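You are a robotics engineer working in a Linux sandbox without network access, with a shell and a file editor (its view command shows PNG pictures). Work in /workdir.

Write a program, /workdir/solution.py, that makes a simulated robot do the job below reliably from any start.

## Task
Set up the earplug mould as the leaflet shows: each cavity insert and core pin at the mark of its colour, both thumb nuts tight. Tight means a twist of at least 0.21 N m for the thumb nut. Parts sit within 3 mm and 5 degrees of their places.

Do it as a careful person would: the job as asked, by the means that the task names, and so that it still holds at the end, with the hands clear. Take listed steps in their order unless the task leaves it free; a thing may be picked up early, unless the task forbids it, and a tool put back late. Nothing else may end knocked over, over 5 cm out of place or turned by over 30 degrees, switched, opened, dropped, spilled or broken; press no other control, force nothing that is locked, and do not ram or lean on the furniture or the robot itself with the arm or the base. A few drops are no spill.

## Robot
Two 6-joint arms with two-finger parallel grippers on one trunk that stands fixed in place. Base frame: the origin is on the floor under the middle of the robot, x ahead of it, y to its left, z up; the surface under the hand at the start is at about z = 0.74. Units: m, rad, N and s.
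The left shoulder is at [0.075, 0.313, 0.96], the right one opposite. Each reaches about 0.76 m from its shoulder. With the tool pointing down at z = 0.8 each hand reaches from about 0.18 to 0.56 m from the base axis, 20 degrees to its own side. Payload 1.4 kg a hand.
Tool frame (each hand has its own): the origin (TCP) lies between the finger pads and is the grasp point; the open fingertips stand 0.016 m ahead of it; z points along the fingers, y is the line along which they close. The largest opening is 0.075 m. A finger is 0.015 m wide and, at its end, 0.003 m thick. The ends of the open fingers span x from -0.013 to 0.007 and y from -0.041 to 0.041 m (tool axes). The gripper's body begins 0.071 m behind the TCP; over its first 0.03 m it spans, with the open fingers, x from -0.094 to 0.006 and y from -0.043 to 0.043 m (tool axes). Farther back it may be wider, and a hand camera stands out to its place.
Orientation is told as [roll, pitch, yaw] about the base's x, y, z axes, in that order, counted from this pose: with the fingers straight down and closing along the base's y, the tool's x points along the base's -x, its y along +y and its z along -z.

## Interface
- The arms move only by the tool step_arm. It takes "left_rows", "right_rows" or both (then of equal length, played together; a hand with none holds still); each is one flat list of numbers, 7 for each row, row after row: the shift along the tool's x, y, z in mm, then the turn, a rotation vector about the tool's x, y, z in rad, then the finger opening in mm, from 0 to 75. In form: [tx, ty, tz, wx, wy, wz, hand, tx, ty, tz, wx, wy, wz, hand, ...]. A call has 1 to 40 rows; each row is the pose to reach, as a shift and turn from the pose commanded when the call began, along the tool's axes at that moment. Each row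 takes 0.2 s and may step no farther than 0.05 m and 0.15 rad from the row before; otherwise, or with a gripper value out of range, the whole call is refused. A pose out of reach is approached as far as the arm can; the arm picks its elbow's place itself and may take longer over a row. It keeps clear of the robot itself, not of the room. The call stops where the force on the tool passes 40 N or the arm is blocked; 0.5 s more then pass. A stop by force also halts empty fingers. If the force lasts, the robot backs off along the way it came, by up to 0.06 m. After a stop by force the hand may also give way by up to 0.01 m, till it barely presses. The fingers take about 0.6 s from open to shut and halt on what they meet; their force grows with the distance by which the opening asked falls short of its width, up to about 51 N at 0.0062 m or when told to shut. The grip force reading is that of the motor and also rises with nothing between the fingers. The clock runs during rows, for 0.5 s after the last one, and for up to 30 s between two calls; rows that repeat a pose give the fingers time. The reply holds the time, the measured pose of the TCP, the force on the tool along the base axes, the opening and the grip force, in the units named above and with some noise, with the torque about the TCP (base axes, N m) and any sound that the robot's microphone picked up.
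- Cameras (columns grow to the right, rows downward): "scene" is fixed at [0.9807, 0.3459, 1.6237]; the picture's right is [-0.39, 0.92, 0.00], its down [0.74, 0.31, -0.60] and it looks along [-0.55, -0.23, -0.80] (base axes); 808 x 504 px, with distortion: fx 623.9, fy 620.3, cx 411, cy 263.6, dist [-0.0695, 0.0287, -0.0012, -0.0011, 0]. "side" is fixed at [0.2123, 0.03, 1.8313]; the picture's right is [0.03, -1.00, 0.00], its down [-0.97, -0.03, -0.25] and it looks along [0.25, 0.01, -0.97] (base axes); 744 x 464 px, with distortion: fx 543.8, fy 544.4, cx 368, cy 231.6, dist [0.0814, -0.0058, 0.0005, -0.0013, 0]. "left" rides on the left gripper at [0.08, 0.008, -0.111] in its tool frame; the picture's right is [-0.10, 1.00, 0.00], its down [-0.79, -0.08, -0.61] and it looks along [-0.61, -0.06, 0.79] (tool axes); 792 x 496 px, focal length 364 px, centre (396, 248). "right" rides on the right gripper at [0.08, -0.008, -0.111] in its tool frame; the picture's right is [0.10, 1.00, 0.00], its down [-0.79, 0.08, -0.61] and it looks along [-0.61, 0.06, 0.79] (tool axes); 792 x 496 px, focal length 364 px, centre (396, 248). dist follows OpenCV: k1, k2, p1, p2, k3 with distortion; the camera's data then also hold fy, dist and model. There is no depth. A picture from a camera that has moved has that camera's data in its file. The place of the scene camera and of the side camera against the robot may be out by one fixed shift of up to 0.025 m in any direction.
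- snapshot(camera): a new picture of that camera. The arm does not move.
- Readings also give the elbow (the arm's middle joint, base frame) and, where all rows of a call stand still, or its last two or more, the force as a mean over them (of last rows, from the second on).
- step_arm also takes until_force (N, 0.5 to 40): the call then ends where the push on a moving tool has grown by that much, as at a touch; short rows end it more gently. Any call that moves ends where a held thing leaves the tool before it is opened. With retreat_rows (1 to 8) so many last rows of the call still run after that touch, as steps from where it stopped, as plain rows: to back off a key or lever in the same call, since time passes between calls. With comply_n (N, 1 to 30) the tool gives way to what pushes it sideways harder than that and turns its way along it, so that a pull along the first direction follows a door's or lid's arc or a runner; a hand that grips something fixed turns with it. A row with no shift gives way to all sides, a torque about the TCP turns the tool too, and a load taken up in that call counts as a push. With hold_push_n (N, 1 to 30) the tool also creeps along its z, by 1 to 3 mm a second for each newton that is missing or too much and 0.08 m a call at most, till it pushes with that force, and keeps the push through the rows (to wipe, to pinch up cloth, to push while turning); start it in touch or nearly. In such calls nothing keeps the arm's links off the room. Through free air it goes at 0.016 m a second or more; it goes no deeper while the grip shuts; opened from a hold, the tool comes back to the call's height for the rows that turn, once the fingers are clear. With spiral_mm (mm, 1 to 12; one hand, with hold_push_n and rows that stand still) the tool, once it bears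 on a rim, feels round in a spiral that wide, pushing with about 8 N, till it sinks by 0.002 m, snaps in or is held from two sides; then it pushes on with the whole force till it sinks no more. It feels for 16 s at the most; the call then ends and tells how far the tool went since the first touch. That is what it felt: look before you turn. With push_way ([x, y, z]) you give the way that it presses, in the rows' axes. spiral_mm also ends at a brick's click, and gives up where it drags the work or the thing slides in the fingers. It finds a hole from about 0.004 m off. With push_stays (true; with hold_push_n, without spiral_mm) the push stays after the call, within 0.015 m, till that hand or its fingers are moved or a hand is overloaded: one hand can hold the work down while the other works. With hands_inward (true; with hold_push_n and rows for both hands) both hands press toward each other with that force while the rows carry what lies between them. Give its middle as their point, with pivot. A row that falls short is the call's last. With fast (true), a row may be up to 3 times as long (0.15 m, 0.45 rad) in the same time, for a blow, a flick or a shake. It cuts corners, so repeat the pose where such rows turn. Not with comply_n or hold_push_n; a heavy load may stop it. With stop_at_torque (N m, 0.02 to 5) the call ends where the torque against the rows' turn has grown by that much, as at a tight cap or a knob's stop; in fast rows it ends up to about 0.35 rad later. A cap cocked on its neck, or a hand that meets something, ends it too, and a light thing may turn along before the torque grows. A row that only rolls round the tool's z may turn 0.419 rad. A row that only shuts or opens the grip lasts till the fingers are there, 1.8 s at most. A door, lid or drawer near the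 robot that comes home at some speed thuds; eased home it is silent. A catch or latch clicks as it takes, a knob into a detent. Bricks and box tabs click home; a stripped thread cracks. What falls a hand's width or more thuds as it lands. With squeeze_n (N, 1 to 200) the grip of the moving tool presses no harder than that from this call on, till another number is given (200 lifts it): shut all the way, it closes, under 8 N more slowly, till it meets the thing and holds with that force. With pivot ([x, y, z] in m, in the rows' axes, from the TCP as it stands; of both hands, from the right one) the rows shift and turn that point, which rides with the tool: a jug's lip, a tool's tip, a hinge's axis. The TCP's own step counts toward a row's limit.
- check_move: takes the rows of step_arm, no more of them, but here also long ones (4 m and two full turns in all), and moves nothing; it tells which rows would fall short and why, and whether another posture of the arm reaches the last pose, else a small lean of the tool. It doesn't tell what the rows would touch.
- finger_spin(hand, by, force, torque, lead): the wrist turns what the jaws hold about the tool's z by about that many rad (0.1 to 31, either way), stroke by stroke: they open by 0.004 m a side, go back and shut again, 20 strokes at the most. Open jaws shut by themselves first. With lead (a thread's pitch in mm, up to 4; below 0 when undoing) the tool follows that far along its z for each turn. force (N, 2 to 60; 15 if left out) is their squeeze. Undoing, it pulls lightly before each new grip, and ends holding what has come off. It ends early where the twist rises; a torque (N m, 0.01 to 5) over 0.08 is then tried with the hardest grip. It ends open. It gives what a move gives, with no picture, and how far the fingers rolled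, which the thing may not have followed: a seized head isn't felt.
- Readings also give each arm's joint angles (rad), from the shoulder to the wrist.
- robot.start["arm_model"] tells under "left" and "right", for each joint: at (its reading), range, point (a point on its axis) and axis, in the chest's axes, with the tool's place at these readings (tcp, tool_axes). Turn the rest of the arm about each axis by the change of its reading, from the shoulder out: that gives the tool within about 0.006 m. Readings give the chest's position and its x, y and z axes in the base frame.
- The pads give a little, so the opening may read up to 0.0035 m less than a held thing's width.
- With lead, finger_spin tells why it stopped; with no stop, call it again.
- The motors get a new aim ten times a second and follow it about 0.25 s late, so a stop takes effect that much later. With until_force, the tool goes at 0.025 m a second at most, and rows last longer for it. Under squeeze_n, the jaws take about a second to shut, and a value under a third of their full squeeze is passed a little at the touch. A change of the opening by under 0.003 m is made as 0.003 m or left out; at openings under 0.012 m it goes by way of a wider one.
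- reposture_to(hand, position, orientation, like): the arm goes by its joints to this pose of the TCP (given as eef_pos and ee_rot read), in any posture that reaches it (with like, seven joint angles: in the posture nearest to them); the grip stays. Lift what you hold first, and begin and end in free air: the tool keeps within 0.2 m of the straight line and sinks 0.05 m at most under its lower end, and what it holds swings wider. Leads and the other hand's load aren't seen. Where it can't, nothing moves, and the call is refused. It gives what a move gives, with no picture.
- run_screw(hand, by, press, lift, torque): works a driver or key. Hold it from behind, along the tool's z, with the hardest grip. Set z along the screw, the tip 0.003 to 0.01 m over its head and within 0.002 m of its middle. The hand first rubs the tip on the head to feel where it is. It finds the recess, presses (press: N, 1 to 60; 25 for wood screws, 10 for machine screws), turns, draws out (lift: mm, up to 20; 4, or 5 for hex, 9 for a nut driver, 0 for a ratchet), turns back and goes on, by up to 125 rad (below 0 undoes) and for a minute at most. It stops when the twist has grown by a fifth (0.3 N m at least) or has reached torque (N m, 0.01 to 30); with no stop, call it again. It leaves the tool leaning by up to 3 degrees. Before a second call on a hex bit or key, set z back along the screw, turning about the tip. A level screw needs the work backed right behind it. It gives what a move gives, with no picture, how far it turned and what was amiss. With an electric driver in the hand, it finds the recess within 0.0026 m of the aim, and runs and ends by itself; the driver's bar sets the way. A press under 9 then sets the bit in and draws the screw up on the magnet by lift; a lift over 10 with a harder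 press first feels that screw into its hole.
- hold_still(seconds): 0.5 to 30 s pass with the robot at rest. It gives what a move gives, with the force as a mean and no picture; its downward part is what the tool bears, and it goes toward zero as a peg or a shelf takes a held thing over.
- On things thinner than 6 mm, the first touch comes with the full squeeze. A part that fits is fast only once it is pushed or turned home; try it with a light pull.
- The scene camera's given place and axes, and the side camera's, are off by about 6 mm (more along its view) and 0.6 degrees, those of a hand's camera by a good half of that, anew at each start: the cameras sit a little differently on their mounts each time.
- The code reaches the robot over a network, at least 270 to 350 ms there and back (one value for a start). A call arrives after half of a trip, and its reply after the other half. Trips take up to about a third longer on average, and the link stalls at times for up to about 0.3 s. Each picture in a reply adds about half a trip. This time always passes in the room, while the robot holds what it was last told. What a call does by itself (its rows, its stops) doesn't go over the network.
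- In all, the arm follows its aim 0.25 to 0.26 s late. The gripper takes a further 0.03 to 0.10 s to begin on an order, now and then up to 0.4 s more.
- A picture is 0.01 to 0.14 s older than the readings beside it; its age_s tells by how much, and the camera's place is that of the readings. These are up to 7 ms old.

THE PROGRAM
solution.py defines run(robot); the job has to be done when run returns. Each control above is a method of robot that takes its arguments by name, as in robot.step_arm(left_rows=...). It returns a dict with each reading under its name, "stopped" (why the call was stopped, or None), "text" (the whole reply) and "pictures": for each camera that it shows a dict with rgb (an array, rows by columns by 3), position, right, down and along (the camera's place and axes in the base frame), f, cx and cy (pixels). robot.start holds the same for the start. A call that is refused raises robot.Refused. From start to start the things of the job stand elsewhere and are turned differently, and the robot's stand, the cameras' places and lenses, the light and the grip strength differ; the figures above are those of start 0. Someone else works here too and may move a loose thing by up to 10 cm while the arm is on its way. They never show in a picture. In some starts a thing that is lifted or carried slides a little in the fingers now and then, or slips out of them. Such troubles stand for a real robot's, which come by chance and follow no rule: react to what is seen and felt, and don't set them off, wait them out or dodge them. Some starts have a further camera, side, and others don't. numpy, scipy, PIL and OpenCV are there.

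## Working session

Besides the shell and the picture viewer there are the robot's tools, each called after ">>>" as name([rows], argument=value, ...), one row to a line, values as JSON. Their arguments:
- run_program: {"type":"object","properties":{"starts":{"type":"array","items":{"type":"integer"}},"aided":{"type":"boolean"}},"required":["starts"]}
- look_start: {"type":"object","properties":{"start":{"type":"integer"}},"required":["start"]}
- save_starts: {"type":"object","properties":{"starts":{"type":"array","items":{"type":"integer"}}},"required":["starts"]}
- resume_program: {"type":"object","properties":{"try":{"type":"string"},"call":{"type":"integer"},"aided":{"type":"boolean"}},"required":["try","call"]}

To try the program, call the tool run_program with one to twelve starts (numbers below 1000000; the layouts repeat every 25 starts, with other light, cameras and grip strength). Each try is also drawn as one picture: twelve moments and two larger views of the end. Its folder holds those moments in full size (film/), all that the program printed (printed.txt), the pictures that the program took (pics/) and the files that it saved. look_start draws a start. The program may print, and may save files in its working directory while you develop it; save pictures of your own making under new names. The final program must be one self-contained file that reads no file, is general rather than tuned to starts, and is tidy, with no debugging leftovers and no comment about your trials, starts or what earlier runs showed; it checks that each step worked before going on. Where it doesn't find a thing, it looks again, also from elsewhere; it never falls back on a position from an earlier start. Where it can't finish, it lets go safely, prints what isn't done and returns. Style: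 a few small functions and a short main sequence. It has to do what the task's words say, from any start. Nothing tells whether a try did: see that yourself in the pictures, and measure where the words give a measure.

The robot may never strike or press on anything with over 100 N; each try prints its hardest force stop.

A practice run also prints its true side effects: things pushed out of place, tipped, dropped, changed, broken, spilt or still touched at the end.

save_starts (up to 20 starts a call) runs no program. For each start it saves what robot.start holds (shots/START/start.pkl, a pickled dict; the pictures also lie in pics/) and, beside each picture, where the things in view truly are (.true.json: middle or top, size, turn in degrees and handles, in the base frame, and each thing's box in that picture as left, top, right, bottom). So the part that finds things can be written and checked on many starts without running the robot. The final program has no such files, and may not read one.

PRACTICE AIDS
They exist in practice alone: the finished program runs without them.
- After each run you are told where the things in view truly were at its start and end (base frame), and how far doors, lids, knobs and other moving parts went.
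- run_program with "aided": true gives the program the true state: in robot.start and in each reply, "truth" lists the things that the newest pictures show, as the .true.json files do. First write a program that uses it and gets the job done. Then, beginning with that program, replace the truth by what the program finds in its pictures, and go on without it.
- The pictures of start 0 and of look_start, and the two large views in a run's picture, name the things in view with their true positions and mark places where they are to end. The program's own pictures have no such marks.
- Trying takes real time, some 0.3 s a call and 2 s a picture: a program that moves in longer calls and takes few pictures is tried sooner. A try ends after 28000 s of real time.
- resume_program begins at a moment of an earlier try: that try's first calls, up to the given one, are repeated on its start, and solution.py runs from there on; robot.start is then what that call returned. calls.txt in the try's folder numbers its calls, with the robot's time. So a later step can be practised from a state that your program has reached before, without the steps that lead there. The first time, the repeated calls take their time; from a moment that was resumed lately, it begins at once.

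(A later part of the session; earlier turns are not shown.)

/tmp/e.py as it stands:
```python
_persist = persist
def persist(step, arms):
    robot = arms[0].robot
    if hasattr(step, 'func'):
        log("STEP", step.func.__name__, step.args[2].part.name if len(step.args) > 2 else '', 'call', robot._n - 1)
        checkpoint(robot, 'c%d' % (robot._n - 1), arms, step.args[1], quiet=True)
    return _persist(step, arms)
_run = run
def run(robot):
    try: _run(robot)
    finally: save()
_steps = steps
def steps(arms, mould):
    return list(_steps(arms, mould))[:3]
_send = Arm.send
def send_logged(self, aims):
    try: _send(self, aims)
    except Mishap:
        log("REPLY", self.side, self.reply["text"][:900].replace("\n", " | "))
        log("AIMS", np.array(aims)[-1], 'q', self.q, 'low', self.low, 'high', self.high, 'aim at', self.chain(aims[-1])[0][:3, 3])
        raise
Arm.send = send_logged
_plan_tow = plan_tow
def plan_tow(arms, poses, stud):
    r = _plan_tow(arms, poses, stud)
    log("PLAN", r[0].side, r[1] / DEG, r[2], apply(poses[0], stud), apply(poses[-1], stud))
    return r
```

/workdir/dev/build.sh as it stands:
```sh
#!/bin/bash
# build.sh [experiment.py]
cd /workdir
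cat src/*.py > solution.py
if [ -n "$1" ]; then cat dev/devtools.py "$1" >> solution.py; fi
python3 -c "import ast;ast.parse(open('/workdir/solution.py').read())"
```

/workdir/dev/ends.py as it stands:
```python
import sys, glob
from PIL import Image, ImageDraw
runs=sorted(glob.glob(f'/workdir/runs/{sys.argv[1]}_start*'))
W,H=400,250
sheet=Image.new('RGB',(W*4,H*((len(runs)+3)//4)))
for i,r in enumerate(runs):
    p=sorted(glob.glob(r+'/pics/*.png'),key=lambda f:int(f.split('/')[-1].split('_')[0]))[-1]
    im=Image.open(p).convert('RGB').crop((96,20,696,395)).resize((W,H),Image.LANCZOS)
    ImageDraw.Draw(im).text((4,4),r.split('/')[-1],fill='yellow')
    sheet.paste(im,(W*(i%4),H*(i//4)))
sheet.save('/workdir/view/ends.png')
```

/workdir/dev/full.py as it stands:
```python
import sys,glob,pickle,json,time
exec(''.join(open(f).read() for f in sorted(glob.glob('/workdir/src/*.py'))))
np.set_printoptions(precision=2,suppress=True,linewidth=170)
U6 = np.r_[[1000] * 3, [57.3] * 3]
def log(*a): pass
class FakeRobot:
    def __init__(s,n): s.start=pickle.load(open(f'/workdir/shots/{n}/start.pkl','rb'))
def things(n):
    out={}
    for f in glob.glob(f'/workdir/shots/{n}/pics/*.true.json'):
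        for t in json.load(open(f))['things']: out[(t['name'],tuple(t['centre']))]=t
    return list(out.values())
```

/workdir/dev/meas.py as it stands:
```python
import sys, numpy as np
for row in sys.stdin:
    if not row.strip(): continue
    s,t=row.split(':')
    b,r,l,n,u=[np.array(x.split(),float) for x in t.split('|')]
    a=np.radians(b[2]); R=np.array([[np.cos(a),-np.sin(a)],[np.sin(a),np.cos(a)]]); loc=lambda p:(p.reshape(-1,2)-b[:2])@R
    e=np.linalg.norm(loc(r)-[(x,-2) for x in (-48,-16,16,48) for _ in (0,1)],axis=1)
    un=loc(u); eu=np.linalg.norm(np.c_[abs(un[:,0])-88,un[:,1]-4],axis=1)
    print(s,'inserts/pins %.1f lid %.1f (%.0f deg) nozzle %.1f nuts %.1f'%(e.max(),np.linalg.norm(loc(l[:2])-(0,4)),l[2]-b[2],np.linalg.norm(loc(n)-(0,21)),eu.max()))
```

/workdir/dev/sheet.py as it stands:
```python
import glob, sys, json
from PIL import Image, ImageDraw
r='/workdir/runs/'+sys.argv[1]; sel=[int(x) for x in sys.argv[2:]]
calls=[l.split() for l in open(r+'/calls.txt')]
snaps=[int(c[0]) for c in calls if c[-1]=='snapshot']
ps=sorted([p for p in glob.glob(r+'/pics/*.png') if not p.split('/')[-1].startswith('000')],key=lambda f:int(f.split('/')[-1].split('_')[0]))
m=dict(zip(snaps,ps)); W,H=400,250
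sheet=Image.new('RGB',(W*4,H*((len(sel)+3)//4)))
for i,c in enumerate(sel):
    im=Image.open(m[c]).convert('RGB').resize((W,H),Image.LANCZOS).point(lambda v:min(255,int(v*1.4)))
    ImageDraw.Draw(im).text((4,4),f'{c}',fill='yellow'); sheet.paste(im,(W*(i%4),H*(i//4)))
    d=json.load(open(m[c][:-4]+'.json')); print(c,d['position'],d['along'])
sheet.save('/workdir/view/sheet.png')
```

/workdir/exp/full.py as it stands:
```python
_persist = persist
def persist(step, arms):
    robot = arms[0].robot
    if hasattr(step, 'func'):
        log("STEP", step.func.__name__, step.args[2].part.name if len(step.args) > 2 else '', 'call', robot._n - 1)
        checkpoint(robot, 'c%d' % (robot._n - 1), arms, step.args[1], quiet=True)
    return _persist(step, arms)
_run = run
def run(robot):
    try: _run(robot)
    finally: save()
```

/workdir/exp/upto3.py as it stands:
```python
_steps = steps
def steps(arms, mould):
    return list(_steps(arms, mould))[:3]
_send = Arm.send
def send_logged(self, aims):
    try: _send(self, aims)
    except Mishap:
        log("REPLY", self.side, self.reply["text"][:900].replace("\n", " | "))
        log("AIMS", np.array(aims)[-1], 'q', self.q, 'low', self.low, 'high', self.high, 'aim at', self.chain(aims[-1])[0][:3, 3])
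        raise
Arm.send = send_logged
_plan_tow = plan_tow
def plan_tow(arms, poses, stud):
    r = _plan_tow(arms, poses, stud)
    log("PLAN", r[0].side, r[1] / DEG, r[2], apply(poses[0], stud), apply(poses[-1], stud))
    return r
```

>>> run_program(starts=[700,701,702,703,704,705,706,707,708,709,710,711])

```text
start 700: the program ran to its end; ended at 2024 s after 1005 calls; force stops 0; side effects: none; picture: runs/077_start700/film.png
truly, at the start (base frame, m): mould bolster middle [0.492, 0.081, 0.773], turned -145.0 degrees; cavity insert middle [0.457, 0.294, 0.758], turned -96.0 degrees; core pin middle [0.575, 0.266, 0.764], turned -96.0 degrees; cavity insert middle [0.467, 0.389, 0.758], turned -96.0 degrees; core pin middle [0.53, 0.271, 0.764], turned -96.0 degrees; cavity insert middle [0.452, 0.246, 0.758], turned -96.0 degrees; core pin middle [0.583, 0.346, 0.764], turned -96.0 degrees; cavity insert middle [0.462, 0.342, 0.758], turned -96.0 degrees; core pin middle [0.538, 0.35, 0.764], turned -96.0 degrees; mould lid plate middle [0.566, -0.146, 0.761], turned -92.0 degrees; filling nozzle middle [0.466, -0.143, 0.76], turned -92.0 degrees; thumb nut middle [0.468, -0.083, 0.752], turned -92.0 degrees; thumb nut middle [0.463, -0.23, 0.752], turned -58.0 degrees; insert tray middle [0.514, 0.312, 0.754], turned -96.0 degrees; plate tray middle [0.516, -0.144, 0.748], turned -92.0 degrees
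truly, at the end (base frame, m): mould bolster middle [0.27, -0.056, 0.773], turned -88.0 degrees; cavity insert middle [0.266, -0.008, 0.768], turned -169.0 degrees; core pin middle [0.266, -0.008, 0.788], turned 134.0 degrees; cavity insert middle [0.268, -0.039, 0.768], turned -157.0 degrees; core pin middle [0.267, -0.04, 0.788], turned 149.0 degrees; cavity insert middle [0.269, -0.072, 0.768], turned -139.0 degrees; core pin middle [0.269, -0.072, 0.788], turned -171.0 degrees; cavity insert middle [0.27, -0.104, 0.768], turned -165.0 degrees; core pin middle [0.27, -0.104, 0.788], turned 176.0 degrees; mould lid plate middle [0.274, -0.056, 0.787], turned -88.0 degrees; filling nozzle middle [0.291, -0.055, 0.798], turned -81.0 degrees; thumb nut middle [0.278, -0.143, 0.8], turned -92.0 degrees; thumb nut middle [0.27, 0.033, 0.8], turned -77.0 degrees; insert tray middle [0.514, 0.312, 0.754], turned -96.0 degrees; plate tray middle [0.516, -0.144, 0.748], turned -92.0 degrees
thumb nut tight: the wrist reads 0.49 N m
thumb nut tight: the wrist reads 0.53 N m
the mould is set up

start 701: the program ran to its end; ended at 1888 s after 959 calls; force stops 0; side effects: none; picture: runs/077_start701/film.png
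truly, at the start (base frame, m): mould bolster middle [0.47, -0.013, 0.773], turned 40.0 degrees; cavity insert middle [0.459, 0.212, 0.758], turned -86.0 degrees; core pin middle [0.58, 0.204, 0.764], turned -86.0 degrees; cavity insert middle [0.453, 0.308, 0.758], turned -86.0 degrees; core pin middle [0.535, 0.201, 0.764], turned -86.0 degrees; cavity insert middle [0.462, 0.165, 0.758], turned -86.0 degrees; core pin middle [0.575, 0.284, 0.764], turned -86.0 degrees; cavity insert middle [0.456, 0.26, 0.758], turned -86.0 degrees; core pin middle [0.53, 0.281, 0.764], turned -86.0 degrees; mould lid plate middle [0.569, -0.244, 0.761], turned -91.0 degrees; filling nozzle middle [0.469, -0.242, 0.76], turned -91.0 degrees; thumb nut middle [0.47, -0.182, 0.752], turned -91.0 degrees; thumb nut middle [0.443, -0.333, 0.752], turned 15.0 degrees; plate tray middle [0.519, -0.243, 0.748], turned -91.0 degrees; insert tray middle [0.513, 0.24, 0.754], turned -86.0 degrees
truly, at the end (base frame, m): mould bolster middle [0.301, -0.046, 0.773], turned 96.0 degrees; cavity insert middle [0.308, -0.094, 0.768], turned -101.0 degrees; core pin middle [0.308, -0.094, 0.788], turned 176.0 degrees; cavity insert middle [0.305, -0.062, 0.768], turned 177.0 degrees; core pin middle [0.305, -0.062, 0.788], turned -141.0 degrees; cavity insert middle [0.301, -0.03, 0.768], turned 178.0 degrees; core pin middle [0.302, -0.029, 0.788], turned 143.0 degrees; cavity insert middle [0.299, 0.002, 0.768], turned 179.0 degrees; core pin middle [0.298, 0.002, 0.788], turned -163.0 degrees; mould lid plate middle [0.297, -0.046, 0.787], turned 96.0 degrees; filling nozzle middle [0.28, -0.048, 0.798], turned -153.0 degrees; thumb nut middle [0.306, -0.134, 0.8], turned -96.0 degrees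; thumb nut middle [0.288, 0.041, 0.8], turned 28.0 degrees; plate tray middle [0.519, -0.243, 0.748], turned -91.0 degrees; insert tray middle [0.513, 0.24, 0.754], turned -86.0 degrees
trouble: the right arm stopped in row 3 (right hand): the arm was blocked; the commanded pose is now the measured one
thumb nut tight: the wrist reads 0.48 N m
thumb nut tight: the wrist reads 0.49 N m
the mould is set up

start 702: the program ran to its end; ended at 1867 s after 943 calls; force stops 0; side effects: none; picture: runs/077_start702/film.png
truly, at the start (base frame, m): mould bolster middle [0.542, -0.019, 0.773], turned -12.0 degrees; cavity insert middle [0.448, 0.207, 0.758], turned -92.0 degrees; core pin middle [0.568, 0.186, 0.764], turned -92.0 degrees; cavity insert middle [0.452, 0.303, 0.758], turned -92.0 degrees; core pin middle [0.523, 0.188, 0.764], turned -92.0 degrees; cavity insert middle [0.446, 0.159, 0.758], turned -92.0 degrees; core pin middle [0.571, 0.266, 0.764], turned -92.0 degrees; cavity insert middle [0.45, 0.255, 0.758], turned -92.0 degrees; core pin middle [0.526, 0.268, 0.764], turned -92.0 degrees; mould lid plate middle [0.568, -0.242, 0.761], turned -91.0 degrees; filling nozzle middle [0.468, -0.24, 0.76], turned -91.0 degrees; thumb nut middle [0.47, -0.179, 0.752], turned -91.0 degrees; thumb nut middle [0.479, -0.36, 0.75], turned -159.0 degrees; plate tray middle [0.518, -0.24, 0.748], turned -91.0 degrees; insert tray middle [0.504, 0.229, 0.754], turned -92.0 degrees
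truly, at the end (base frame, m): mould bolster middle [0.297, -0.052, 0.773], turned 97.0 degrees; cavity insert middle [0.304, -0.099, 0.768], turned -86.0 degrees; core pin middle [0.305, -0.099, 0.788], turned 163.0 degrees; cavity insert middle [0.301, -0.068, 0.768], turned -158.0 degrees; core pin middle [0.302, -0.068, 0.788], turned 157.0 degrees; cavity insert middle [0.297, -0.036, 0.768], turned 174.0 degrees; core pin middle [0.297, -0.036, 0.788], turned -41.0 degrees; cavity insert middle [0.293, -0.004, 0.768], turned -167.0 degrees; core pin middle [0.294, -0.005, 0.788], turned -169.0 degrees; mould lid plate middle [0.293, -0.053, 0.787], turned 97.0 degrees; filling nozzle middle [0.277, -0.055, 0.798], turned -35.0 degrees; thumb nut middle [0.304, -0.14, 0.8], turned -97.0 degrees; thumb nut middle [0.282, 0.035, 0.8], turned -127.0 degrees; plate tray middle [0.518, -0.24, 0.748], turned -91.0 degrees; insert tray middle [0.504, 0.229, 0.754], turned -92.0 degrees
thumb nut tight: the wrist reads 0.48 N m
thumb nut tight: the wrist reads 0.49 N m
the mould is set up

start 703: the program ran to its end; ended at 1916 s after 979 calls; force stops 0; side effects: none; picture: runs/077_start703/film.png
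truly, at the start (base frame, m): mould bolster middle [0.462, -0.029, 0.773], turned -126.0 degrees; cavity insert middle [0.46, 0.216, 0.758], turned -95.0 degrees; core pin middle [0.578, 0.19, 0.764], turned -95.0 degrees; cavity insert middle [0.467, 0.312, 0.758], turned -95.0 degrees; core pin middle [0.533, 0.194, 0.764], turned -95.0 degrees; cavity insert middle [0.456, 0.168, 0.758], turned -95.0 degrees; core pin middle [0.584, 0.27, 0.764], turned -95.0 degrees; cavity insert middle [0.464, 0.264, 0.758], turned -95.0 degrees; core pin middle [0.54, 0.274, 0.764], turned -95.0 degrees; mould lid plate middle [0.57, -0.265, 0.761], turned -90.0 degrees; filling nozzle middle [0.47, -0.265, 0.76], turned -90.0 degrees; thumb nut middle [0.47, -0.205, 0.752], turned -90.0 degrees; thumb nut middle [0.317, -0.31, 0.748], turned -39.0 degrees; plate tray middle [0.52, -0.265, 0.748], turned -90.0 degrees; insert tray middle [0.516, 0.235, 0.754], turned -95.0 degrees
truly, at the end (base frame, m): mould bolster middle [0.3, -0.005, 0.773], turned -95.0 degrees; cavity insert middle [0.303, 0.042, 0.768], turned -179.0 degrees; core pin middle [0.302, 0.042, 0.788], turned -119.0 degrees; cavity insert middle [0.3, 0.011, 0.768], turned 160.0 degrees; core pin middle [0.3, 0.01, 0.788], turned -164.0 degrees; cavity insert middle [0.297, -0.021, 0.768], turned -132.0 degrees; core pin middle [0.297, -0.021, 0.788], turned -148.0 degrees; cavity insert middle [0.294, -0.053, 0.768], turned -158.0 degrees; core pin middle [0.294, -0.053, 0.788], turned 150.0 degrees; mould lid plate middle [0.304, -0.006, 0.787], turned -95.0 degrees; filling nozzle middle [0.321, -0.008, 0.798], turned 25.0 degrees; thumb nut middle [0.313, 0.082, 0.8], turned -112.0 degrees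; thumb nut middle [0.296, -0.093, 0.8], turned -30.0 degrees; insert tray middle [0.517, 0.235, 0.754], turned -95.0 degrees; plate tray middle [0.52, -0.265, 0.748], turned -90.0 degrees
trouble: the right arm stopped in row 2 (right hand): the arm was blocked; the commanded pose is now the measured one
thumb nut tight: the wrist reads 0.54 N m
thumb nut tight: the wrist reads 0.51 N m
the mould is set up

start 704: the program ran to its end; ended at 1861 s after 920 calls; force stops 0; side effects: none; picture: runs/077_start704/film.png
truly, at the start (base frame, m): mould bolster middle [0.548, 0.047, 0.773], turned -97.0 degrees; cavity insert middle [0.465, 0.261, 0.758], turned -90.0 degrees; core pin middle [0.585, 0.245, 0.764], turned -90.0 degrees; cavity insert middle [0.465, 0.357, 0.758], turned -90.0 degrees; core pin middle [0.54, 0.245, 0.764], turned -90.0 degrees; cavity insert middle [0.465, 0.213, 0.758], turned -90.0 degrees; core pin middle [0.585, 0.325, 0.764], turned -90.0 degrees; cavity insert middle [0.465, 0.309, 0.758], turned -90.0 degrees; core pin middle [0.54, 0.325, 0.764], turned -90.0 degrees; mould lid plate middle [0.57, -0.215, 0.761], turned -90.0 degrees; filling nozzle middle [0.47, -0.215, 0.76], turned -90.0 degrees; thumb nut middle [0.47, -0.155, 0.752], turned -90.0 degrees; thumb nut middle [0.489, -0.336, 0.75], turned -119.0 degrees; plate tray middle [0.52, -0.215, 0.748], turned -90.0 degrees; insert tray middle [0.52, 0.285, 0.754], turned -90.0 degrees
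truly, at the end (base frame, m): mould bolster middle [0.297, -0.059, 0.773], turned -83.0 degrees; cavity insert middle [0.289, -0.012, 0.768], turned 121.0 degrees; core pin middle [0.29, -0.013, 0.788], turned -179.0 degrees; cavity insert middle [0.293, -0.044, 0.768], turned 171.0 degrees; core pin middle [0.293, -0.044, 0.788], turned 161.0 degrees; cavity insert middle [0.297, -0.076, 0.768], turned -96.0 degrees; core pin middle [0.298, -0.076, 0.788], turned -141.0 degrees; cavity insert middle [0.301, -0.108, 0.768], turned -151.0 degrees; core pin middle [0.302, -0.108, 0.788], turned 157.0 degrees; mould lid plate middle [0.301, -0.059, 0.787], turned -83.0 degrees; filling nozzle middle [0.319, -0.057, 0.798], turned -44.0 degrees; thumb nut middle [0.29, 0.028, 0.8], turned -95.0 degrees; thumb nut middle [0.312, -0.146, 0.8], turned -104.0 degrees; insert tray middle [0.52, 0.285, 0.754], turned -90.0 degrees; plate tray middle [0.52, -0.215, 0.748], turned -90.0 degrees
trouble: the right arm fell short
trouble: the right arm stopped in row 2 (right hand): the arm was blocked; the commanded pose is now the measured one
thumb nut tight: the wrist reads 0.51 N m
thumb nut tight: the wrist reads 0.52 N m
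the mould is set up

start 705: the program ran to its end; ended at 1812 s after 912 calls; force stops 0; side effects: none; picture: runs/077_start705/film.png
truly, at the start (base frame, m): mould bolster middle [0.499, -0.023, 0.773], turned 4.0 degrees; cavity insert middle [0.464, 0.183, 0.758], turned -89.0 degrees; core pin middle [0.584, 0.17, 0.764], turned -89.0 degrees; cavity insert middle [0.461, 0.278, 0.758], turned -89.0 degrees; core pin middle [0.539, 0.168, 0.764], turned -89.0 degrees; cavity insert middle [0.465, 0.135, 0.758], turned -89.0 degrees; core pin middle [0.582, 0.249, 0.764], turned -89.0 degrees; cavity insert middle [0.462, 0.231, 0.758], turned -89.0 degrees; core pin middle [0.537, 0.248, 0.764], turned -89.0 degrees; mould lid plate middle [0.556, -0.252, 0.761], turned -80.0 degrees; filling nozzle middle [0.457, -0.269, 0.76], turned -80.0 degrees; thumb nut middle [0.447, -0.21, 0.752], turned -80.0 degrees; thumb nut middle [0.468, -0.328, 0.752], turned -80.0 degrees; plate tray middle [0.507, -0.26, 0.748], turned -80.0 degrees; insert tray middle [0.518, 0.208, 0.754], turned -89.0 degrees
truly, at the end (base frame, m): mould bolster middle [0.292, -0.029, 0.773], turned 88.0 degrees; cavity insert middle [0.293, -0.078, 0.768], turned -91.0 degrees; core pin middle [0.293, -0.077, 0.788], turned -153.0 degrees; cavity insert middle [0.294, -0.045, 0.768], turned 149.0 degrees; core pin middle [0.294, -0.045, 0.788], turned 150.0 degrees; cavity insert middle [0.295, -0.014, 0.768], turned -140.0 degrees; core pin middle [0.295, -0.013, 0.788], turned -165.0 degrees; cavity insert middle [0.296, 0.018, 0.768], turned -169.0 degrees; core pin middle [0.296, 0.018, 0.788], turned -179.0 degrees; mould lid plate middle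 [0.288, -0.029, 0.787], turned 88.0 degrees; filling nozzle middle [0.272, -0.029, 0.798], turned 36.0 degrees; thumb nut middle [0.286, -0.117, 0.8], turned -88.0 degrees; thumb nut middle [0.291, 0.059, 0.8], turned -64.0 degrees; plate tray middle [0.507, -0.26, 0.748], turned -80.0 degrees; insert tray middle [0.518, 0.208, 0.754], turned -89.0 degrees
thumb nut tight: the wrist reads 0.45 N m
thumb nut tight: the wrist reads 0.53 N m
the mould is set up

start 706: the program ran to its end; ended at 1869 s after 948 calls; force stops 0; side effects: none; picture: runs/077_start706/film.png
truly, at the start (base frame, m): mould bolster middle [0.49, -0.007, 0.773], turned 172.0 degrees; cavity insert middle [0.454, 0.19, 0.758], turned -79.0 degrees; core pin middle [0.575, 0.198, 0.764], turned -79.0 degrees; cavity insert middle [0.435, 0.284, 0.758], turned -79.0 degrees; core pin middle [0.53, 0.189, 0.764], turned -79.0 degrees; cavity insert middle [0.463, 0.143, 0.758], turned -79.0 degrees; core pin middle [0.559, 0.276, 0.764], turned -79.0 degrees; cavity insert middle [0.444, 0.237, 0.758], turned -79.0 degrees; core pin middle [0.515, 0.268, 0.764], turned -79.0 degrees; mould lid plate middle [0.561, -0.252, 0.761], turned -85.0 degrees; filling nozzle middle [0.461, -0.26, 0.76], turned -85.0 degrees; thumb nut middle [0.456, -0.2, 0.752], turned -85.0 degrees; thumb nut middle [0.466, -0.32, 0.752], turned -85.0 degrees; plate tray middle [0.511, -0.256, 0.748], turned -85.0 degrees; insert tray middle [0.503, 0.224, 0.754], turned -79.0 degrees
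truly, at the end (base frame, m): mould bolster middle [0.299, -0.016, 0.773], turned -90.0 degrees; cavity insert middle [0.297, 0.032, 0.768], turned -96.0 degrees; core pin middle [0.297, 0.032, 0.788], turned -17.0 degrees; cavity insert middle [0.297, 0.0, 0.768], turned -129.0 degrees; core pin middle [0.297, 0.0, 0.788], turned -17.0 degrees; cavity insert middle [0.298, -0.032, 0.768], turned -122.0 degrees; core pin middle [0.297, -0.033, 0.788], turned 159.0 degrees; cavity insert middle [0.298, -0.064, 0.768], turned -128.0 degrees; core pin middle [0.298, -0.064, 0.788], turned 158.0 degrees; mould lid plate middle [0.303, -0.016, 0.787], turned -90.0 degrees; filling nozzle middle [0.321, -0.016, 0.798], turned -34.0 degrees; thumb nut middle [0.304, -0.104, 0.8], turned -83.0 degrees; thumb nut middle [0.303, 0.072, 0.8], turned -79.0 degrees; plate tray middle [0.511, -0.256, 0.748], turned -85.0 degrees; insert tray middle [0.503, 0.225, 0.754], turned -79.0 degrees
thumb nut tight: the wrist reads 0.50 N m
thumb nut tight: the wrist reads 0.47 N m
the mould is set up

start 707: the program ran to its end; ended at 1812 s after 931 calls; force stops 0; side effects: none; picture: runs/077_start707/film.png
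truly, at the start (base frame, m): mould bolster middle [0.462, -0.018, 0.773], turned -76.0 degrees; cavity insert middle [0.467, 0.197, 0.758], turned -88.0 degrees; core pin middle [0.587, 0.186, 0.764], turned -88.0 degrees; cavity insert middle [0.463, 0.293, 0.758], turned -88.0 degrees; core pin middle [0.542, 0.184, 0.764], turned -88.0 degrees; cavity insert middle [0.469, 0.149, 0.758], turned -88.0 degrees; core pin middle [0.584, 0.266, 0.764], turned -88.0 degrees; cavity insert middle [0.465, 0.245, 0.758], turned -88.0 degrees; core pin middle [0.539, 0.264, 0.764], turned -88.0 degrees; mould lid plate middle [0.554, -0.256, 0.761], turned -90.0 degrees; filling nozzle middle [0.454, -0.255, 0.76], turned -90.0 degrees; thumb nut middle [0.454, -0.195, 0.752], turned -90.0 degrees; thumb nut middle [0.456, -0.415, 0.748], turned -38.0 degrees; plate tray middle [0.504, -0.255, 0.748], turned -90.0 degrees; insert tray middle [0.521, 0.223, 0.754], turned -88.0 degrees
truly, at the end (base frame, m): mould bolster middle [0.362, -0.019, 0.773], turned -34.0 degrees; cavity insert middle [0.321, 0.006, 0.768], turned 32.0 degrees; core pin middle [0.321, 0.007, 0.788], turned -174.0 degrees; cavity insert middle [0.348, -0.011, 0.768], turned -124.0 degrees; core pin middle [0.348, -0.012, 0.788], turned -112.0 degrees; cavity insert middle [0.374, -0.03, 0.768], turned -65.0 degrees; core pin middle [0.375, -0.03, 0.788], turned -139.0 degrees; cavity insert middle [0.401, -0.047, 0.768], turned -86.0 degrees; core pin middle [0.401, -0.047, 0.788], turned 173.0 degrees; mould lid plate middle [0.365, -0.015, 0.787], turned -34.0 degrees; filling nozzle middle [0.374, -0.001, 0.798], turned -45.0 degrees; thumb nut middle [0.291, 0.033, 0.8], turned -89.0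 degrees; thumb nut middle [0.437, -0.064, 0.8], turned -14.0 degrees; plate tray middle [0.504, -0.255, 0.748], turned -90.0 degrees; insert tray middle [0.521, 0.224, 0.754], turned -88.0 degrees
thumb nut tight: the wrist reads 0.55 N m
thumb nut tight: the wrist reads 0.52 N m
the mould is set up

start 708: the program ran to its end; ended at 1784 s after 939 calls; force stops 0; side effects: none; picture: runs/077_start708/film.png
truly, at the start (base frame, m): mould bolster middle [0.505, -0.093, 0.773], turned -16.0 degrees; cavity insert middle [0.457, 0.09, 0.758], turned -83.0 degrees; core pin middle [0.578, 0.088, 0.764], turned -83.0 degrees; cavity insert middle [0.446, 0.186, 0.758], turned -83.0 degrees; core pin middle [0.533, 0.083, 0.764], turned -83.0 degrees; cavity insert middle [0.463, 0.042, 0.758], turned -83.0 degrees; core pin middle [0.569, 0.167, 0.764], turned -83.0 degrees; cavity insert middle [0.452, 0.138, 0.758], turned -83.0 degrees; core pin middle [0.524, 0.162, 0.764], turned -83.0 degrees; mould lid plate middle [0.533, -0.355, 0.761], turned -91.0 degrees; filling nozzle middle [0.433, -0.354, 0.76], turned -91.0 degrees; thumb nut middle [0.433, -0.294, 0.752], turned -91.0 degrees; thumb nut middle [0.482, -0.516, 0.748], turned -114.0 degrees; plate tray middle [0.483, -0.354, 0.748], turned -91.0 degrees; insert tray middle [0.509, 0.12, 0.754], turned -83.0 degrees
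truly, at the end (base frame, m): mould bolster middle [0.309, -0.114, 0.773], turned 90.0 degrees; cavity insert middle [0.311, -0.162, 0.768], turned -117.0 degrees; core pin middle [0.312, -0.163, 0.788], turned -113.0 degrees; cavity insert middle [0.311, -0.13, 0.768], turned -139.0 degrees; core pin middle [0.311, -0.131, 0.788], turned -119.0 degrees; cavity insert middle [0.311, -0.098, 0.768], turned -141.0 degrees; core pin middle [0.311, -0.098, 0.788], turned -150.0 degrees; cavity insert middle [0.311, -0.066, 0.768], turned -149.0 degrees; core pin middle [0.311, -0.067, 0.788], turned -155.0 degrees; mould lid plate middle [0.305, -0.114, 0.787], turned 90.0 degrees; filling nozzle middle [0.288, -0.114, 0.798], turned 38.0 degrees; thumb nut middle [0.305, -0.202, 0.8], turned -92.0 degrees; thumb nut middle [0.304, -0.026, 0.8], turned -71.0 degrees; plate tray middle [0.483, -0.354, 0.748], turned -91.0 degrees; insert tray middle [0.509, 0.12, 0.754], turned -83.0 degrees
thumb nut tight: the wrist reads 0.45 N m
thumb nut tight: the wrist reads 0.49 N m
the mould is set up

start 709: the program ran to its end; ended at 1763 s after 903 calls; force stops 0; side effects: none; picture: runs/077_start709/film.png
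truly, at the start (base frame, m): mould bolster middle [0.488, 0.033, 0.773], turned 48.0 degrees; cavity insert middle [0.449, 0.243, 0.758], turned -92.0 degrees; core pin middle [0.569, 0.223, 0.764], turned -92.0 degrees; cavity insert middle [0.453, 0.339, 0.758], turned -92.0 degrees; core pin middle [0.524, 0.225, 0.764], turned -92.0 degrees; cavity insert middle [0.448, 0.195, 0.758], turned -92.0 degrees; core pin middle [0.571, 0.303, 0.764], turned -92.0 degrees; cavity insert middle [0.451, 0.291, 0.758], turned -92.0 degrees; core pin middle [0.526, 0.305, 0.764], turned -92.0 degrees; mould lid plate middle [0.558, -0.229, 0.761], turned -98.0 degrees; filling nozzle middle [0.459, -0.214, 0.76], turned -99.0 degrees; thumb nut middle [0.468, -0.155, 0.752], turned -99.0 degrees; thumb nut middle [0.439, -0.332, 0.75], turned 150.0 degrees; plate tray middle [0.509, -0.221, 0.748], turned -99.0 degrees; insert tray middle [0.505, 0.265, 0.754], turned -92.0 degrees
truly, at the end (base frame, m): mould bolster middle [0.294, -0.053, 0.773], turned 98.0 degrees; cavity insert middle [0.303, -0.1, 0.768], turned -102.0 degrees; core pin middle [0.303, -0.1, 0.788], turned -132.0 degrees; cavity insert middle [0.298, -0.068, 0.768], turned -154.0 degrees; core pin middle [0.299, -0.069, 0.788], turned -139.0 degrees; cavity insert middle [0.294, -0.037, 0.768], turned -142.0 degrees; core pin middle [0.294, -0.036, 0.788], turned 113.0 degrees; cavity insert middle [0.289, -0.005, 0.768], turned -174.0 degrees; core pin middle [0.289, -0.005, 0.788], turned 117.0 degrees; mould lid plate middle [0.29, -0.053, 0.787], turned 98.0 degrees; filling nozzle middle [0.274, -0.056, 0.798], turned 28.0 degrees; thumb nut middle [0.302, -0.14, 0.8], turned -110.0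 degrees; thumb nut middle [0.277, 0.034, 0.8], turned 177.0 degrees; insert tray middle [0.505, 0.265, 0.754], turned -92.0 degrees; plate tray middle [0.509, -0.221, 0.748], turned -99.0 degrees
thumb nut tight: the wrist reads 0.53 N m
thumb nut tight: the wrist reads 0.46 N m
the mould is set up

start 710: the program ran to its end; ended at 1922 s after 940 calls; force stops 0; side effects: none; picture: runs/077_start710/film.png
truly, at the start (base frame, m): mould bolster middle [0.504, 0.021, 0.773], turned 151.0 degrees; cavity insert middle [0.46, 0.234, 0.758], turned -93.0 degrees; core pin middle [0.579, 0.211, 0.764], turned -93.0 degrees; cavity insert middle [0.466, 0.33, 0.758], turned -93.0 degrees; core pin middle [0.534, 0.214, 0.764], turned -93.0 degrees; cavity insert middle [0.457, 0.186, 0.758], turned -93.0 degrees; core pin middle [0.584, 0.291, 0.764], turned -93.0 degrees; cavity insert middle [0.463, 0.282, 0.758], turned -93.0 degrees; core pin middle [0.539, 0.293, 0.764], turned -93.0 degrees; mould lid plate middle [0.564, -0.215, 0.761], turned -95.0 degrees; filling nozzle middle [0.464, -0.207, 0.76], turned -95.0 degrees; thumb nut middle [0.469, -0.147, 0.752], turned -95.0 degrees; thumb nut middle [0.459, -0.267, 0.752], turned -95.0 degrees; insert tray middle [0.516, 0.255, 0.754], turned -93.0 degrees; plate tray middle [0.514, -0.211, 0.748], turned -95.0 degrees; leaflet middle [0.776, 0.132, 0.873], turned -91.0 degrees
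truly, at the end (base frame, m): mould bolster middle [0.308, -0.054, 0.773], turned 101.0 degrees; cavity insert middle [0.319, -0.101, 0.768], turned 127.0 degrees; core pin middle [0.319, -0.102, 0.788], turned 131.0 degrees; core pin middle [0.313, -0.07, 0.788], turned -177.0 degrees; cavity insert middle [0.307, -0.038, 0.768], turned -161.0 degrees; core pin middle [0.307, -0.038, 0.788], turned 134.0 degrees; cavity insert middle [0.301, -0.007, 0.768], turned -163.0 degrees; core pin middle [0.301, -0.007, 0.788], turned -174.0 degrees; mould lid plate middle [0.304, -0.055, 0.787], turned 101.0 degrees; filling nozzle middle [0.287, -0.059, 0.798], turned 28.0 degrees; thumb nut middle [0.32, -0.141, 0.8], turned -107.0 degrees; thumb nut middle [0.287, 0.032, 0.8], turned -77.0 degrees; insert tray middle [0.517, 0.255, 0.754], turned -93.0 degrees; plate tray middle [0.514, -0.211, 0.748], turned -95.0 degrees
thumb nut tight: the wrist reads 0.48 N m
thumb nut tight: the wrist reads 0.48 N m
the mould is set up

start 711: the program ran to its end; ended at 1901 s after 986 calls; force stops 0; side effects: none; picture: runs/077_start711/film.png
truly, at the start (base frame, m): mould bolster middle [0.56, 0.091, 0.773], turned -174.0 degrees; cavity insert middle [0.453, 0.268, 0.758], turned -91.0 degrees; core pin middle [0.572, 0.25, 0.764], turned -91.0 degrees; cavity insert middle [0.455, 0.364, 0.758], turned -91.0 degrees; core pin middle [0.527, 0.251, 0.764], turned -91.0 degrees; cavity insert middle [0.452, 0.221, 0.758], turned -91.0 degrees; core pin middle [0.574, 0.33, 0.764], turned -91.0 degrees; cavity insert middle [0.454, 0.316, 0.758], turned -91.0 degrees; core pin middle [0.529, 0.331, 0.764], turned -91.0 degrees; mould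 lid plate middle [0.55, -0.217, 0.761], turned -94.0 degrees; filling nozzle middle [0.45, -0.21, 0.76], turned -94.0 degrees; thumb nut middle [0.454, -0.15, 0.752], turned -94.0 degrees; thumb nut middle [0.421, -0.255, 0.752], turned -155.0 degrees; plate tray middle [0.5, -0.213, 0.748], turned -94.0 degrees; insert tray middle [0.508, 0.291, 0.754], turned -91.0 degrees
truly, at the end (base frame, m): mould bolster middle [0.303, -0.045, 0.773], turned -83.0 degrees; cavity insert middle [0.295, 0.002, 0.768], turned -122.0 degrees; core pin middle [0.296, 0.002, 0.788], turned -169.0 degrees; cavity insert middle [0.299, -0.03, 0.768], turned 175.0 degrees; core pin middle [0.3, -0.03, 0.788], turned -119.0 degrees; cavity insert middle [0.304, -0.062, 0.768], turned -126.0 degrees; core pin middle [0.304, -0.062, 0.788], turned 158.0 degrees; cavity insert middle [0.307, -0.093, 0.768], turned 152.0 degrees; core pin middle [0.307, -0.093, 0.788], turned -64.0 degrees; mould lid plate middle [0.307, -0.045, 0.787], turned -83.0 degrees; filling nozzle middle [0.324, -0.042, 0.798], turned -102.0 degrees; thumb nut middle [0.296, 0.043, 0.8], turned -101.0 degrees; thumb nut middle [0.319, -0.132, 0.8], turned -147.0 degrees; insert tray middle [0.508, 0.291, 0.754], turned -91.0 degrees; plate tray middle [0.5, -0.214, 0.748], turned -94.0 degrees
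thumb nut tight: the wrist reads 0.49 N m
thumb nut tight: the wrist reads 0.45 N m
the mould is set up
```

```bash
cd /workdir
python3 dev/meas.py <<'EOT'
700:270 -56 -88|266 -8 266 -8 268 -39 267 -40 269 -72 269 -72 270 -104 270 -104|274 -56 -88|291 -55|278 -143 270 33
701:301 -46 96|308 -94 308 -94 305 -62 305 -62 301 -30 302 -29 299 2 298 2|297 -46 96|280 -48|306 -134 288 41
702:297 -52 97|304 -99 305 -99 301 -68 302 -68 297 -36 297 -36 293 -4 294 -5|293 -53 97|277 -55|304 -140 282 35
703:300 -5 -95|303 42 302 42 300 11 300 10 297 -21 297 -21 294 -53 294 -53|304 -6 -95|321 -8|313 82 296 -93
704:297 -59 -83|289 -12 290 -13 293 -44 293 -44 297 -76 298 -76 301 -108 302 -108|301 -59 -83|319 -57|290 28 312 -146
705:292 -29 88|293 -78 293 -77 294 -45 294 -45 295 -14 295 -13 296 18 296 18|288 -29 88|272 -29|286 -117 291 59
706:299 -16 -90|297 32 297 32 297 0 297 0 298 -32 297 -33 298 -64 298 -64|303 -16 -90|321 -16|304 -104 303 72
707:362 -19 -34|321 6 321 7 348 -11 348 -12 374 -30 375 -30 401 -47 401 -47|365 -15 -34|374 -1|291 33 437 -64
708:309 -114 90|311 -162 312 -163 311 -130 311 -131 311 -98 311 -98 311 -66 311 -67|305 -114 90|288 -114|305 -202 304 -26
709:294 -53 98|303 -100 303 -100 298 -68 299 -69 294 -37 294 -36 289 -5 289 -5|290 -53 98|274 -56|302 -140 277 34
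710:308 -54 101|319 -101 319 -102 313 -70 313 -70 307 -38 307 -38 301 -7 301 -7|304 -55 101|287 -59|320 -141 287 32
711:303 -45 -83|295 2 296 2 299 -30 300 -30 304 -62 304 -62 307 -93 307 -93|307 -45 -83|324 -42|296 43 319 -132
EOT
for s in 701 703 704; do n=$(grep reposture runs/077_start$s/calls.txt | cut -d' ' -f1 | tr '\n' ' '); echo $s $n; awk '$1>28 && $1<112{printf "%s%s ", substr($4,1,2)=="sn"?$1:"",substr($4,1,2)}' runs/077_start$s/calls.txt; echo; done
grep snapshot runs/077_start710/calls.txt | awk '$1>230 && $1<330{printf "%s ", $1}'; python3 dev/ends.py 077
```

```text
700 inserts/pins 1.2 lid 0.1 (0 deg) nozzle 0.3 nuts 1.3
701 inserts/pins 1.1 lid 0.4 (0 deg) nozzle 0.2 nuts 0.2
702 inserts/pins 1.2 lid 0.5 (0 deg) nozzle 1.0 nuts 0.3
703 inserts/pins 1.3 lid 0.7 (0 deg) nozzle 1.2 nuts 1.4
704 inserts/pins 1.6 lid 0.5 (0 deg) nozzle 1.3 nuts 0.9
705 inserts/pins 1.2 lid 0.1 (0 deg) nozzle 1.2 nuts 1.1
706 inserts/pins 1.0 lid 0.0 (0 deg) nozzle 1.0 nuts 1.0
707 inserts/pins 0.9 lid 1.0 (0 deg) nozzle 0.6 nuts 0.9
708 inserts/pins 1.4 lid 0.0 (0 deg) nozzle 0.0 nuts 1.0
709 inserts/pins 0.9 lid 0.6 (0 deg) nozzle 0.8 nuts 0.9
710 inserts/pins 1.3 lid 0.2 (0 deg) nozzle 1.1 nuts 0.9
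711 inserts/pins 1.4 lid 0.5 (0 deg) nozzle 0.5 nuts 1.3
701 59 63
29sn st st 32sn st 34sn st st st st st st st st st st 45sn st 47sn st st st st st st st st st st st re st st st re st 65sn st st 68sn st 70sn st st st st st st st st st st st st st st 85sn st 87sn st st st st st st st st st st st st 100sn st st 103sn st 105sn st 107sn st 109sn st 111sn 
703 46 50
29sn st st 32sn st 34sn st st st st st st st st st st st re st st st re st 52sn st 54sn st st st st st st st st st st 65sn st 67sn st st st st st st st st st st st st st st 82sn st st 85sn st 87sn st 89sn st 91sn st 93sn st st st 97sn st 99sn st 101sn st 103sn st 105sn st st st st st st 
704 51 55 69 73
29sn st st 32sn st 34sn st st st st st st st st st st st st st st st st re st st st re st 57sn st 59sn st st st st st st st st st re st st st re st 75sn st st 78sn st 80sn st st st st st st st st st st st st st 94sn st 96sn st st st st st st st st st st st 108sn st st 111sn 
232 234 238 240 242 244 246 251 254 258 261 263 265 267 272 274 277 279 290 292 294 296 298 300 304 306 308 310 312 318 322 326 328 
```

View /workdir/view/ends.png

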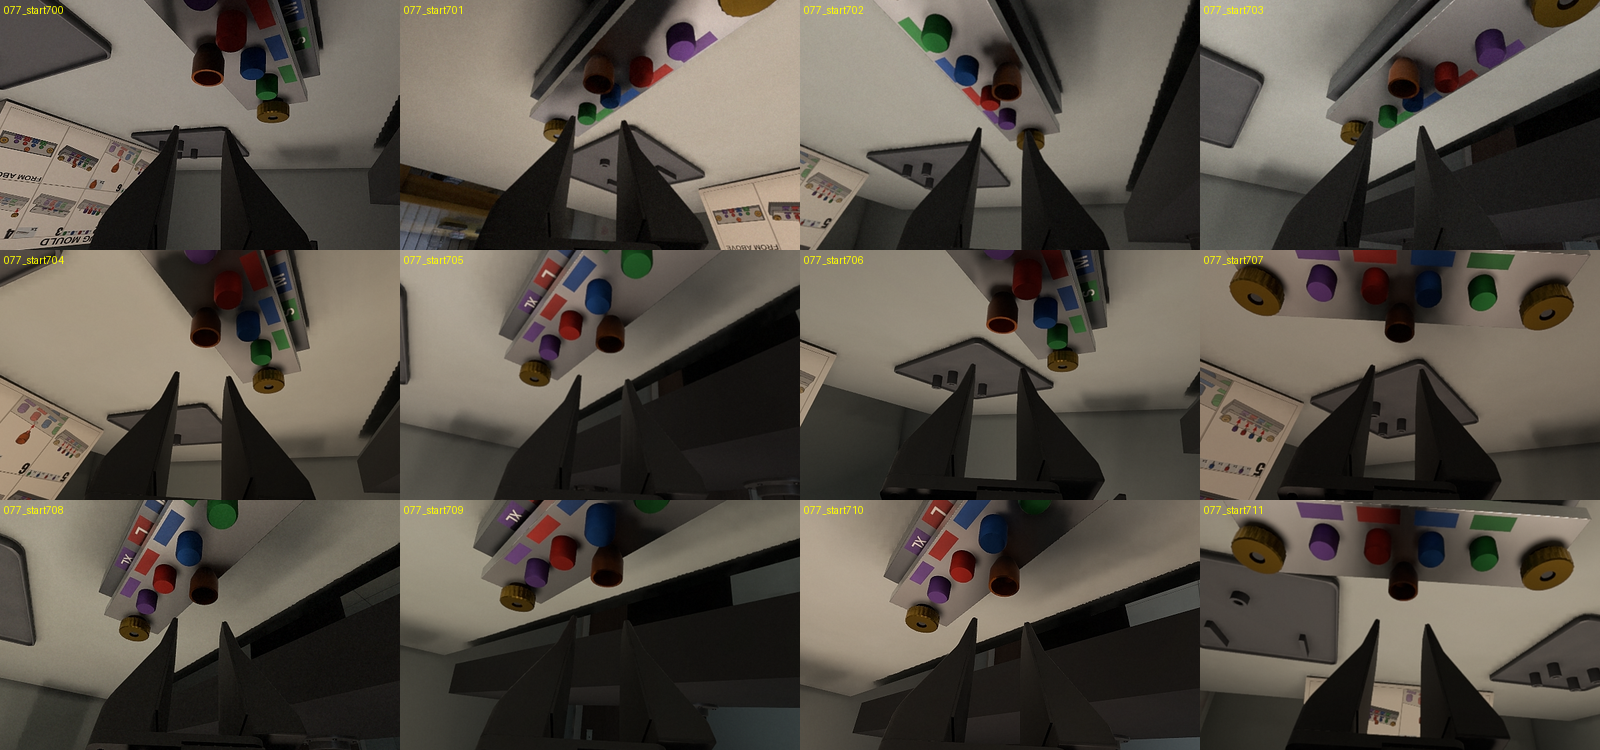

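```bash
cd /workdir; python3 dev/sheet.py 077_start710 244 258 272 274 >/dev/null; grep -l blocked runs/0[5-7]*/printed.txt | cut -d/ -f2 | tr '\n' ' '; cat exp/full.py exp/upto3.py > /tmp/e.py; dev/build.sh /tmp/e.py
```

```text
053_start68 053_start70 054_start83 054_start89 057_start101 057_start103 061_start220 062_start301 067_start401 068_start503 075_start716 077_start701 077_start703 077_start704 
```

View /workdir/view/sheet.png

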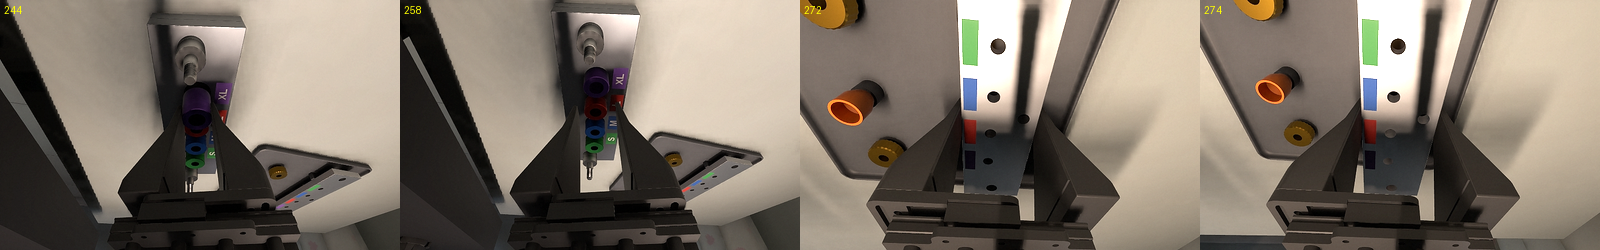

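>>> run_program(starts=[701,703,704])

```text
start 701: the program ran to its end; ended at 211 s after 99 calls; force stops 0; side effects: none; picture: runs/078_start701/film.png
truly, at the start (base frame, m): mould bolster middle [0.47, -0.013, 0.773], turned 40.0 degrees; cavity insert middle [0.459, 0.212, 0.758], turned -86.0 degrees; core pin middle [0.58, 0.204, 0.764], turned -86.0 degrees; cavity insert middle [0.453, 0.308, 0.758], turned -86.0 degrees; core pin middle [0.535, 0.201, 0.764], turned -86.0 degrees; cavity insert middle [0.462, 0.165, 0.758], turned -86.0 degrees; core pin middle [0.575, 0.284, 0.764], turned -86.0 degrees; cavity insert middle [0.456, 0.26, 0.758], turned -86.0 degrees; core pin middle [0.53, 0.281, 0.764], turned -86.0 degrees; mould lid plate middle [0.569, -0.244, 0.761], turned -91.0 degrees; filling nozzle middle [0.469, -0.242, 0.76], turned -91.0 degrees; thumb nut middle [0.47, -0.182, 0.752], turned -91.0 degrees; thumb nut middle [0.443, -0.333, 0.752], turned 15.0 degrees; plate tray middle [0.519, -0.243, 0.748], turned -91.0 degrees; insert tray middle [0.513, 0.24, 0.754], turned -86.0 degrees
truly, at the end (base frame, m): mould bolster middle [0.3, -0.05, 0.773], turned 96.0 degrees; cavity insert middle [0.459, 0.212, 0.758], turned -86.0 degrees; core pin middle [0.58, 0.204, 0.764], turned -86.0 degrees; cavity insert middle [0.453, 0.308, 0.758], turned -86.0 degrees; core pin middle [0.535, 0.201, 0.764], turned -86.0 degrees; cavity insert middle [0.462, 0.165, 0.758], turned -86.0 degrees; core pin middle [0.575, 0.284, 0.764], turned -86.0 degrees; cavity insert middle [0.456, 0.26, 0.758], turned -86.0 degrees; core pin middle [0.53, 0.281, 0.764], turned -86.0 degrees; mould lid plate middle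 [0.569, -0.244, 0.761], turned -91.0 degrees; filling nozzle middle [0.469, -0.242, 0.76], turned -91.0 degrees; thumb nut middle [0.47, -0.182, 0.752], turned -91.0 degrees; thumb nut middle [0.443, -0.333, 0.752], turned 15.0 degrees; plate tray middle [0.519, -0.243, 0.748], turned -91.0 degrees; insert tray middle [0.513, 0.24, 0.754], turned -86.0 degrees
trouble: the right arm stopped in row 3 (right hand): the arm was blocked; the commanded pose is now the measured one
the mould is set up

start 703: the program ran to its end; ended at 178 s after 85 calls; force stops 0; side effects: none; picture: runs/078_start703/film.png
truly, at the start (base frame, m): mould bolster middle [0.462, -0.029, 0.773], turned -126.0 degrees; cavity insert middle [0.46, 0.216, 0.758], turned -95.0 degrees; core pin middle [0.578, 0.19, 0.764], turned -95.0 degrees; cavity insert middle [0.467, 0.312, 0.758], turned -95.0 degrees; core pin middle [0.533, 0.194, 0.764], turned -95.0 degrees; cavity insert middle [0.456, 0.168, 0.758], turned -95.0 degrees; core pin middle [0.584, 0.27, 0.764], turned -95.0 degrees; cavity insert middle [0.464, 0.264, 0.758], turned -95.0 degrees; core pin middle [0.54, 0.274, 0.764], turned -95.0 degrees; mould lid plate middle [0.57, -0.265, 0.761], turned -90.0 degrees; filling nozzle middle [0.47, -0.265, 0.76], turned -90.0 degrees; thumb nut middle [0.47, -0.205, 0.752], turned -90.0 degrees; thumb nut middle [0.317, -0.31, 0.748], turned -39.0 degrees; plate tray middle [0.52, -0.265, 0.748], turned -90.0 degrees; insert tray middle [0.516, 0.235, 0.754], turned -95.0 degrees
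truly, at the end (base frame, m): mould bolster middle [0.301, -0.008, 0.773], turned -97.0 degrees; cavity insert middle [0.46, 0.216, 0.758], turned -95.0 degrees; core pin middle [0.578, 0.19, 0.764], turned -95.0 degrees; cavity insert middle [0.467, 0.312, 0.758], turned -95.0 degrees; core pin middle [0.533, 0.194, 0.764], turned -95.0 degrees; cavity insert middle [0.456, 0.168, 0.758], turned -95.0 degrees; core pin middle [0.584, 0.27, 0.764], turned -95.0 degrees; cavity insert middle [0.464, 0.264, 0.758], turned -95.0 degrees; core pin middle [0.54, 0.274, 0.764], turned -95.0 degrees; mould lid plate middle [0.57, -0.265, 0.761], turned -90.0 degrees; filling nozzle middle [0.47, -0.265, 0.76], turned -90.0 degrees; thumb nut middle [0.47, -0.205, 0.752], turned -90.0 degrees; thumb nut middle [0.317, -0.31, 0.748], turned -39.0 degrees; insert tray middle [0.516, 0.235, 0.754], turned -95.0 degrees; plate tray middle [0.52, -0.265, 0.748], turned -90.0 degrees
trouble: the right arm stopped in row 2 (right hand): the arm was blocked; the commanded pose is now the measured one
the mould is set up

start 704: the program ran to its end; ended at 247 s after 108 calls; force stops 0; side effects: none; picture: runs/078_start704/film.png
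truly, at the start (base frame, m): mould bolster middle [0.548, 0.047, 0.773], turned -97.0 degrees; cavity insert middle [0.465, 0.261, 0.758], turned -90.0 degrees; core pin middle [0.585, 0.245, 0.764], turned -90.0 degrees; cavity insert middle [0.465, 0.357, 0.758], turned -90.0 degrees; core pin middle [0.54, 0.245, 0.764], turned -90.0 degrees; cavity insert middle [0.465, 0.213, 0.758], turned -90.0 degrees; core pin middle [0.585, 0.325, 0.764], turned -90.0 degrees; cavity insert middle [0.465, 0.309, 0.758], turned -90.0 degrees; core pin middle [0.54, 0.325, 0.764], turned -90.0 degrees; mould lid plate middle [0.57, -0.215, 0.761], turned -90.0 degrees; filling nozzle middle [0.47, -0.215, 0.76], turned -90.0 degrees; thumb nut middle [0.47, -0.155, 0.752], turned -90.0 degrees; thumb nut middle [0.489, -0.336, 0.75], turned -119.0 degrees; plate tray middle [0.52, -0.215, 0.748], turned -90.0 degrees; insert tray middle [0.52, 0.285, 0.754], turned -90.0 degrees
truly, at the end (base frame, m): mould bolster middle [0.3, -0.056, 0.773], turned -84.0 degrees; cavity insert middle [0.465, 0.261, 0.758], turned -90.0 degrees; core pin middle [0.585, 0.245, 0.764], turned -90.0 degrees; cavity insert middle [0.465, 0.357, 0.758], turned -90.0 degrees; core pin middle [0.54, 0.245, 0.764], turned -90.0 degrees; cavity insert middle [0.465, 0.213, 0.758], turned -90.0 degrees; core pin middle [0.585, 0.325, 0.764], turned -90.0 degrees; cavity insert middle [0.465, 0.309, 0.758], turned -90.0 degrees; core pin middle [0.54, 0.325, 0.764], turned -90.0 degrees; mould lid plate middle [0.57, -0.215, 0.761], turned -90.0 degrees; filling nozzle middle [0.47, -0.215, 0.76], turned -90.0 degrees; thumb nut middle [0.47, -0.155, 0.752], turned -90.0 degrees; thumb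 nut middle [0.489, -0.336, 0.75], turned -119.0 degrees; insert tray middle [0.52, 0.285, 0.754], turned -90.0 degrees; plate tray middle [0.52, -0.215, 0.748], turned -90.0 degrees
the mould is set up
```

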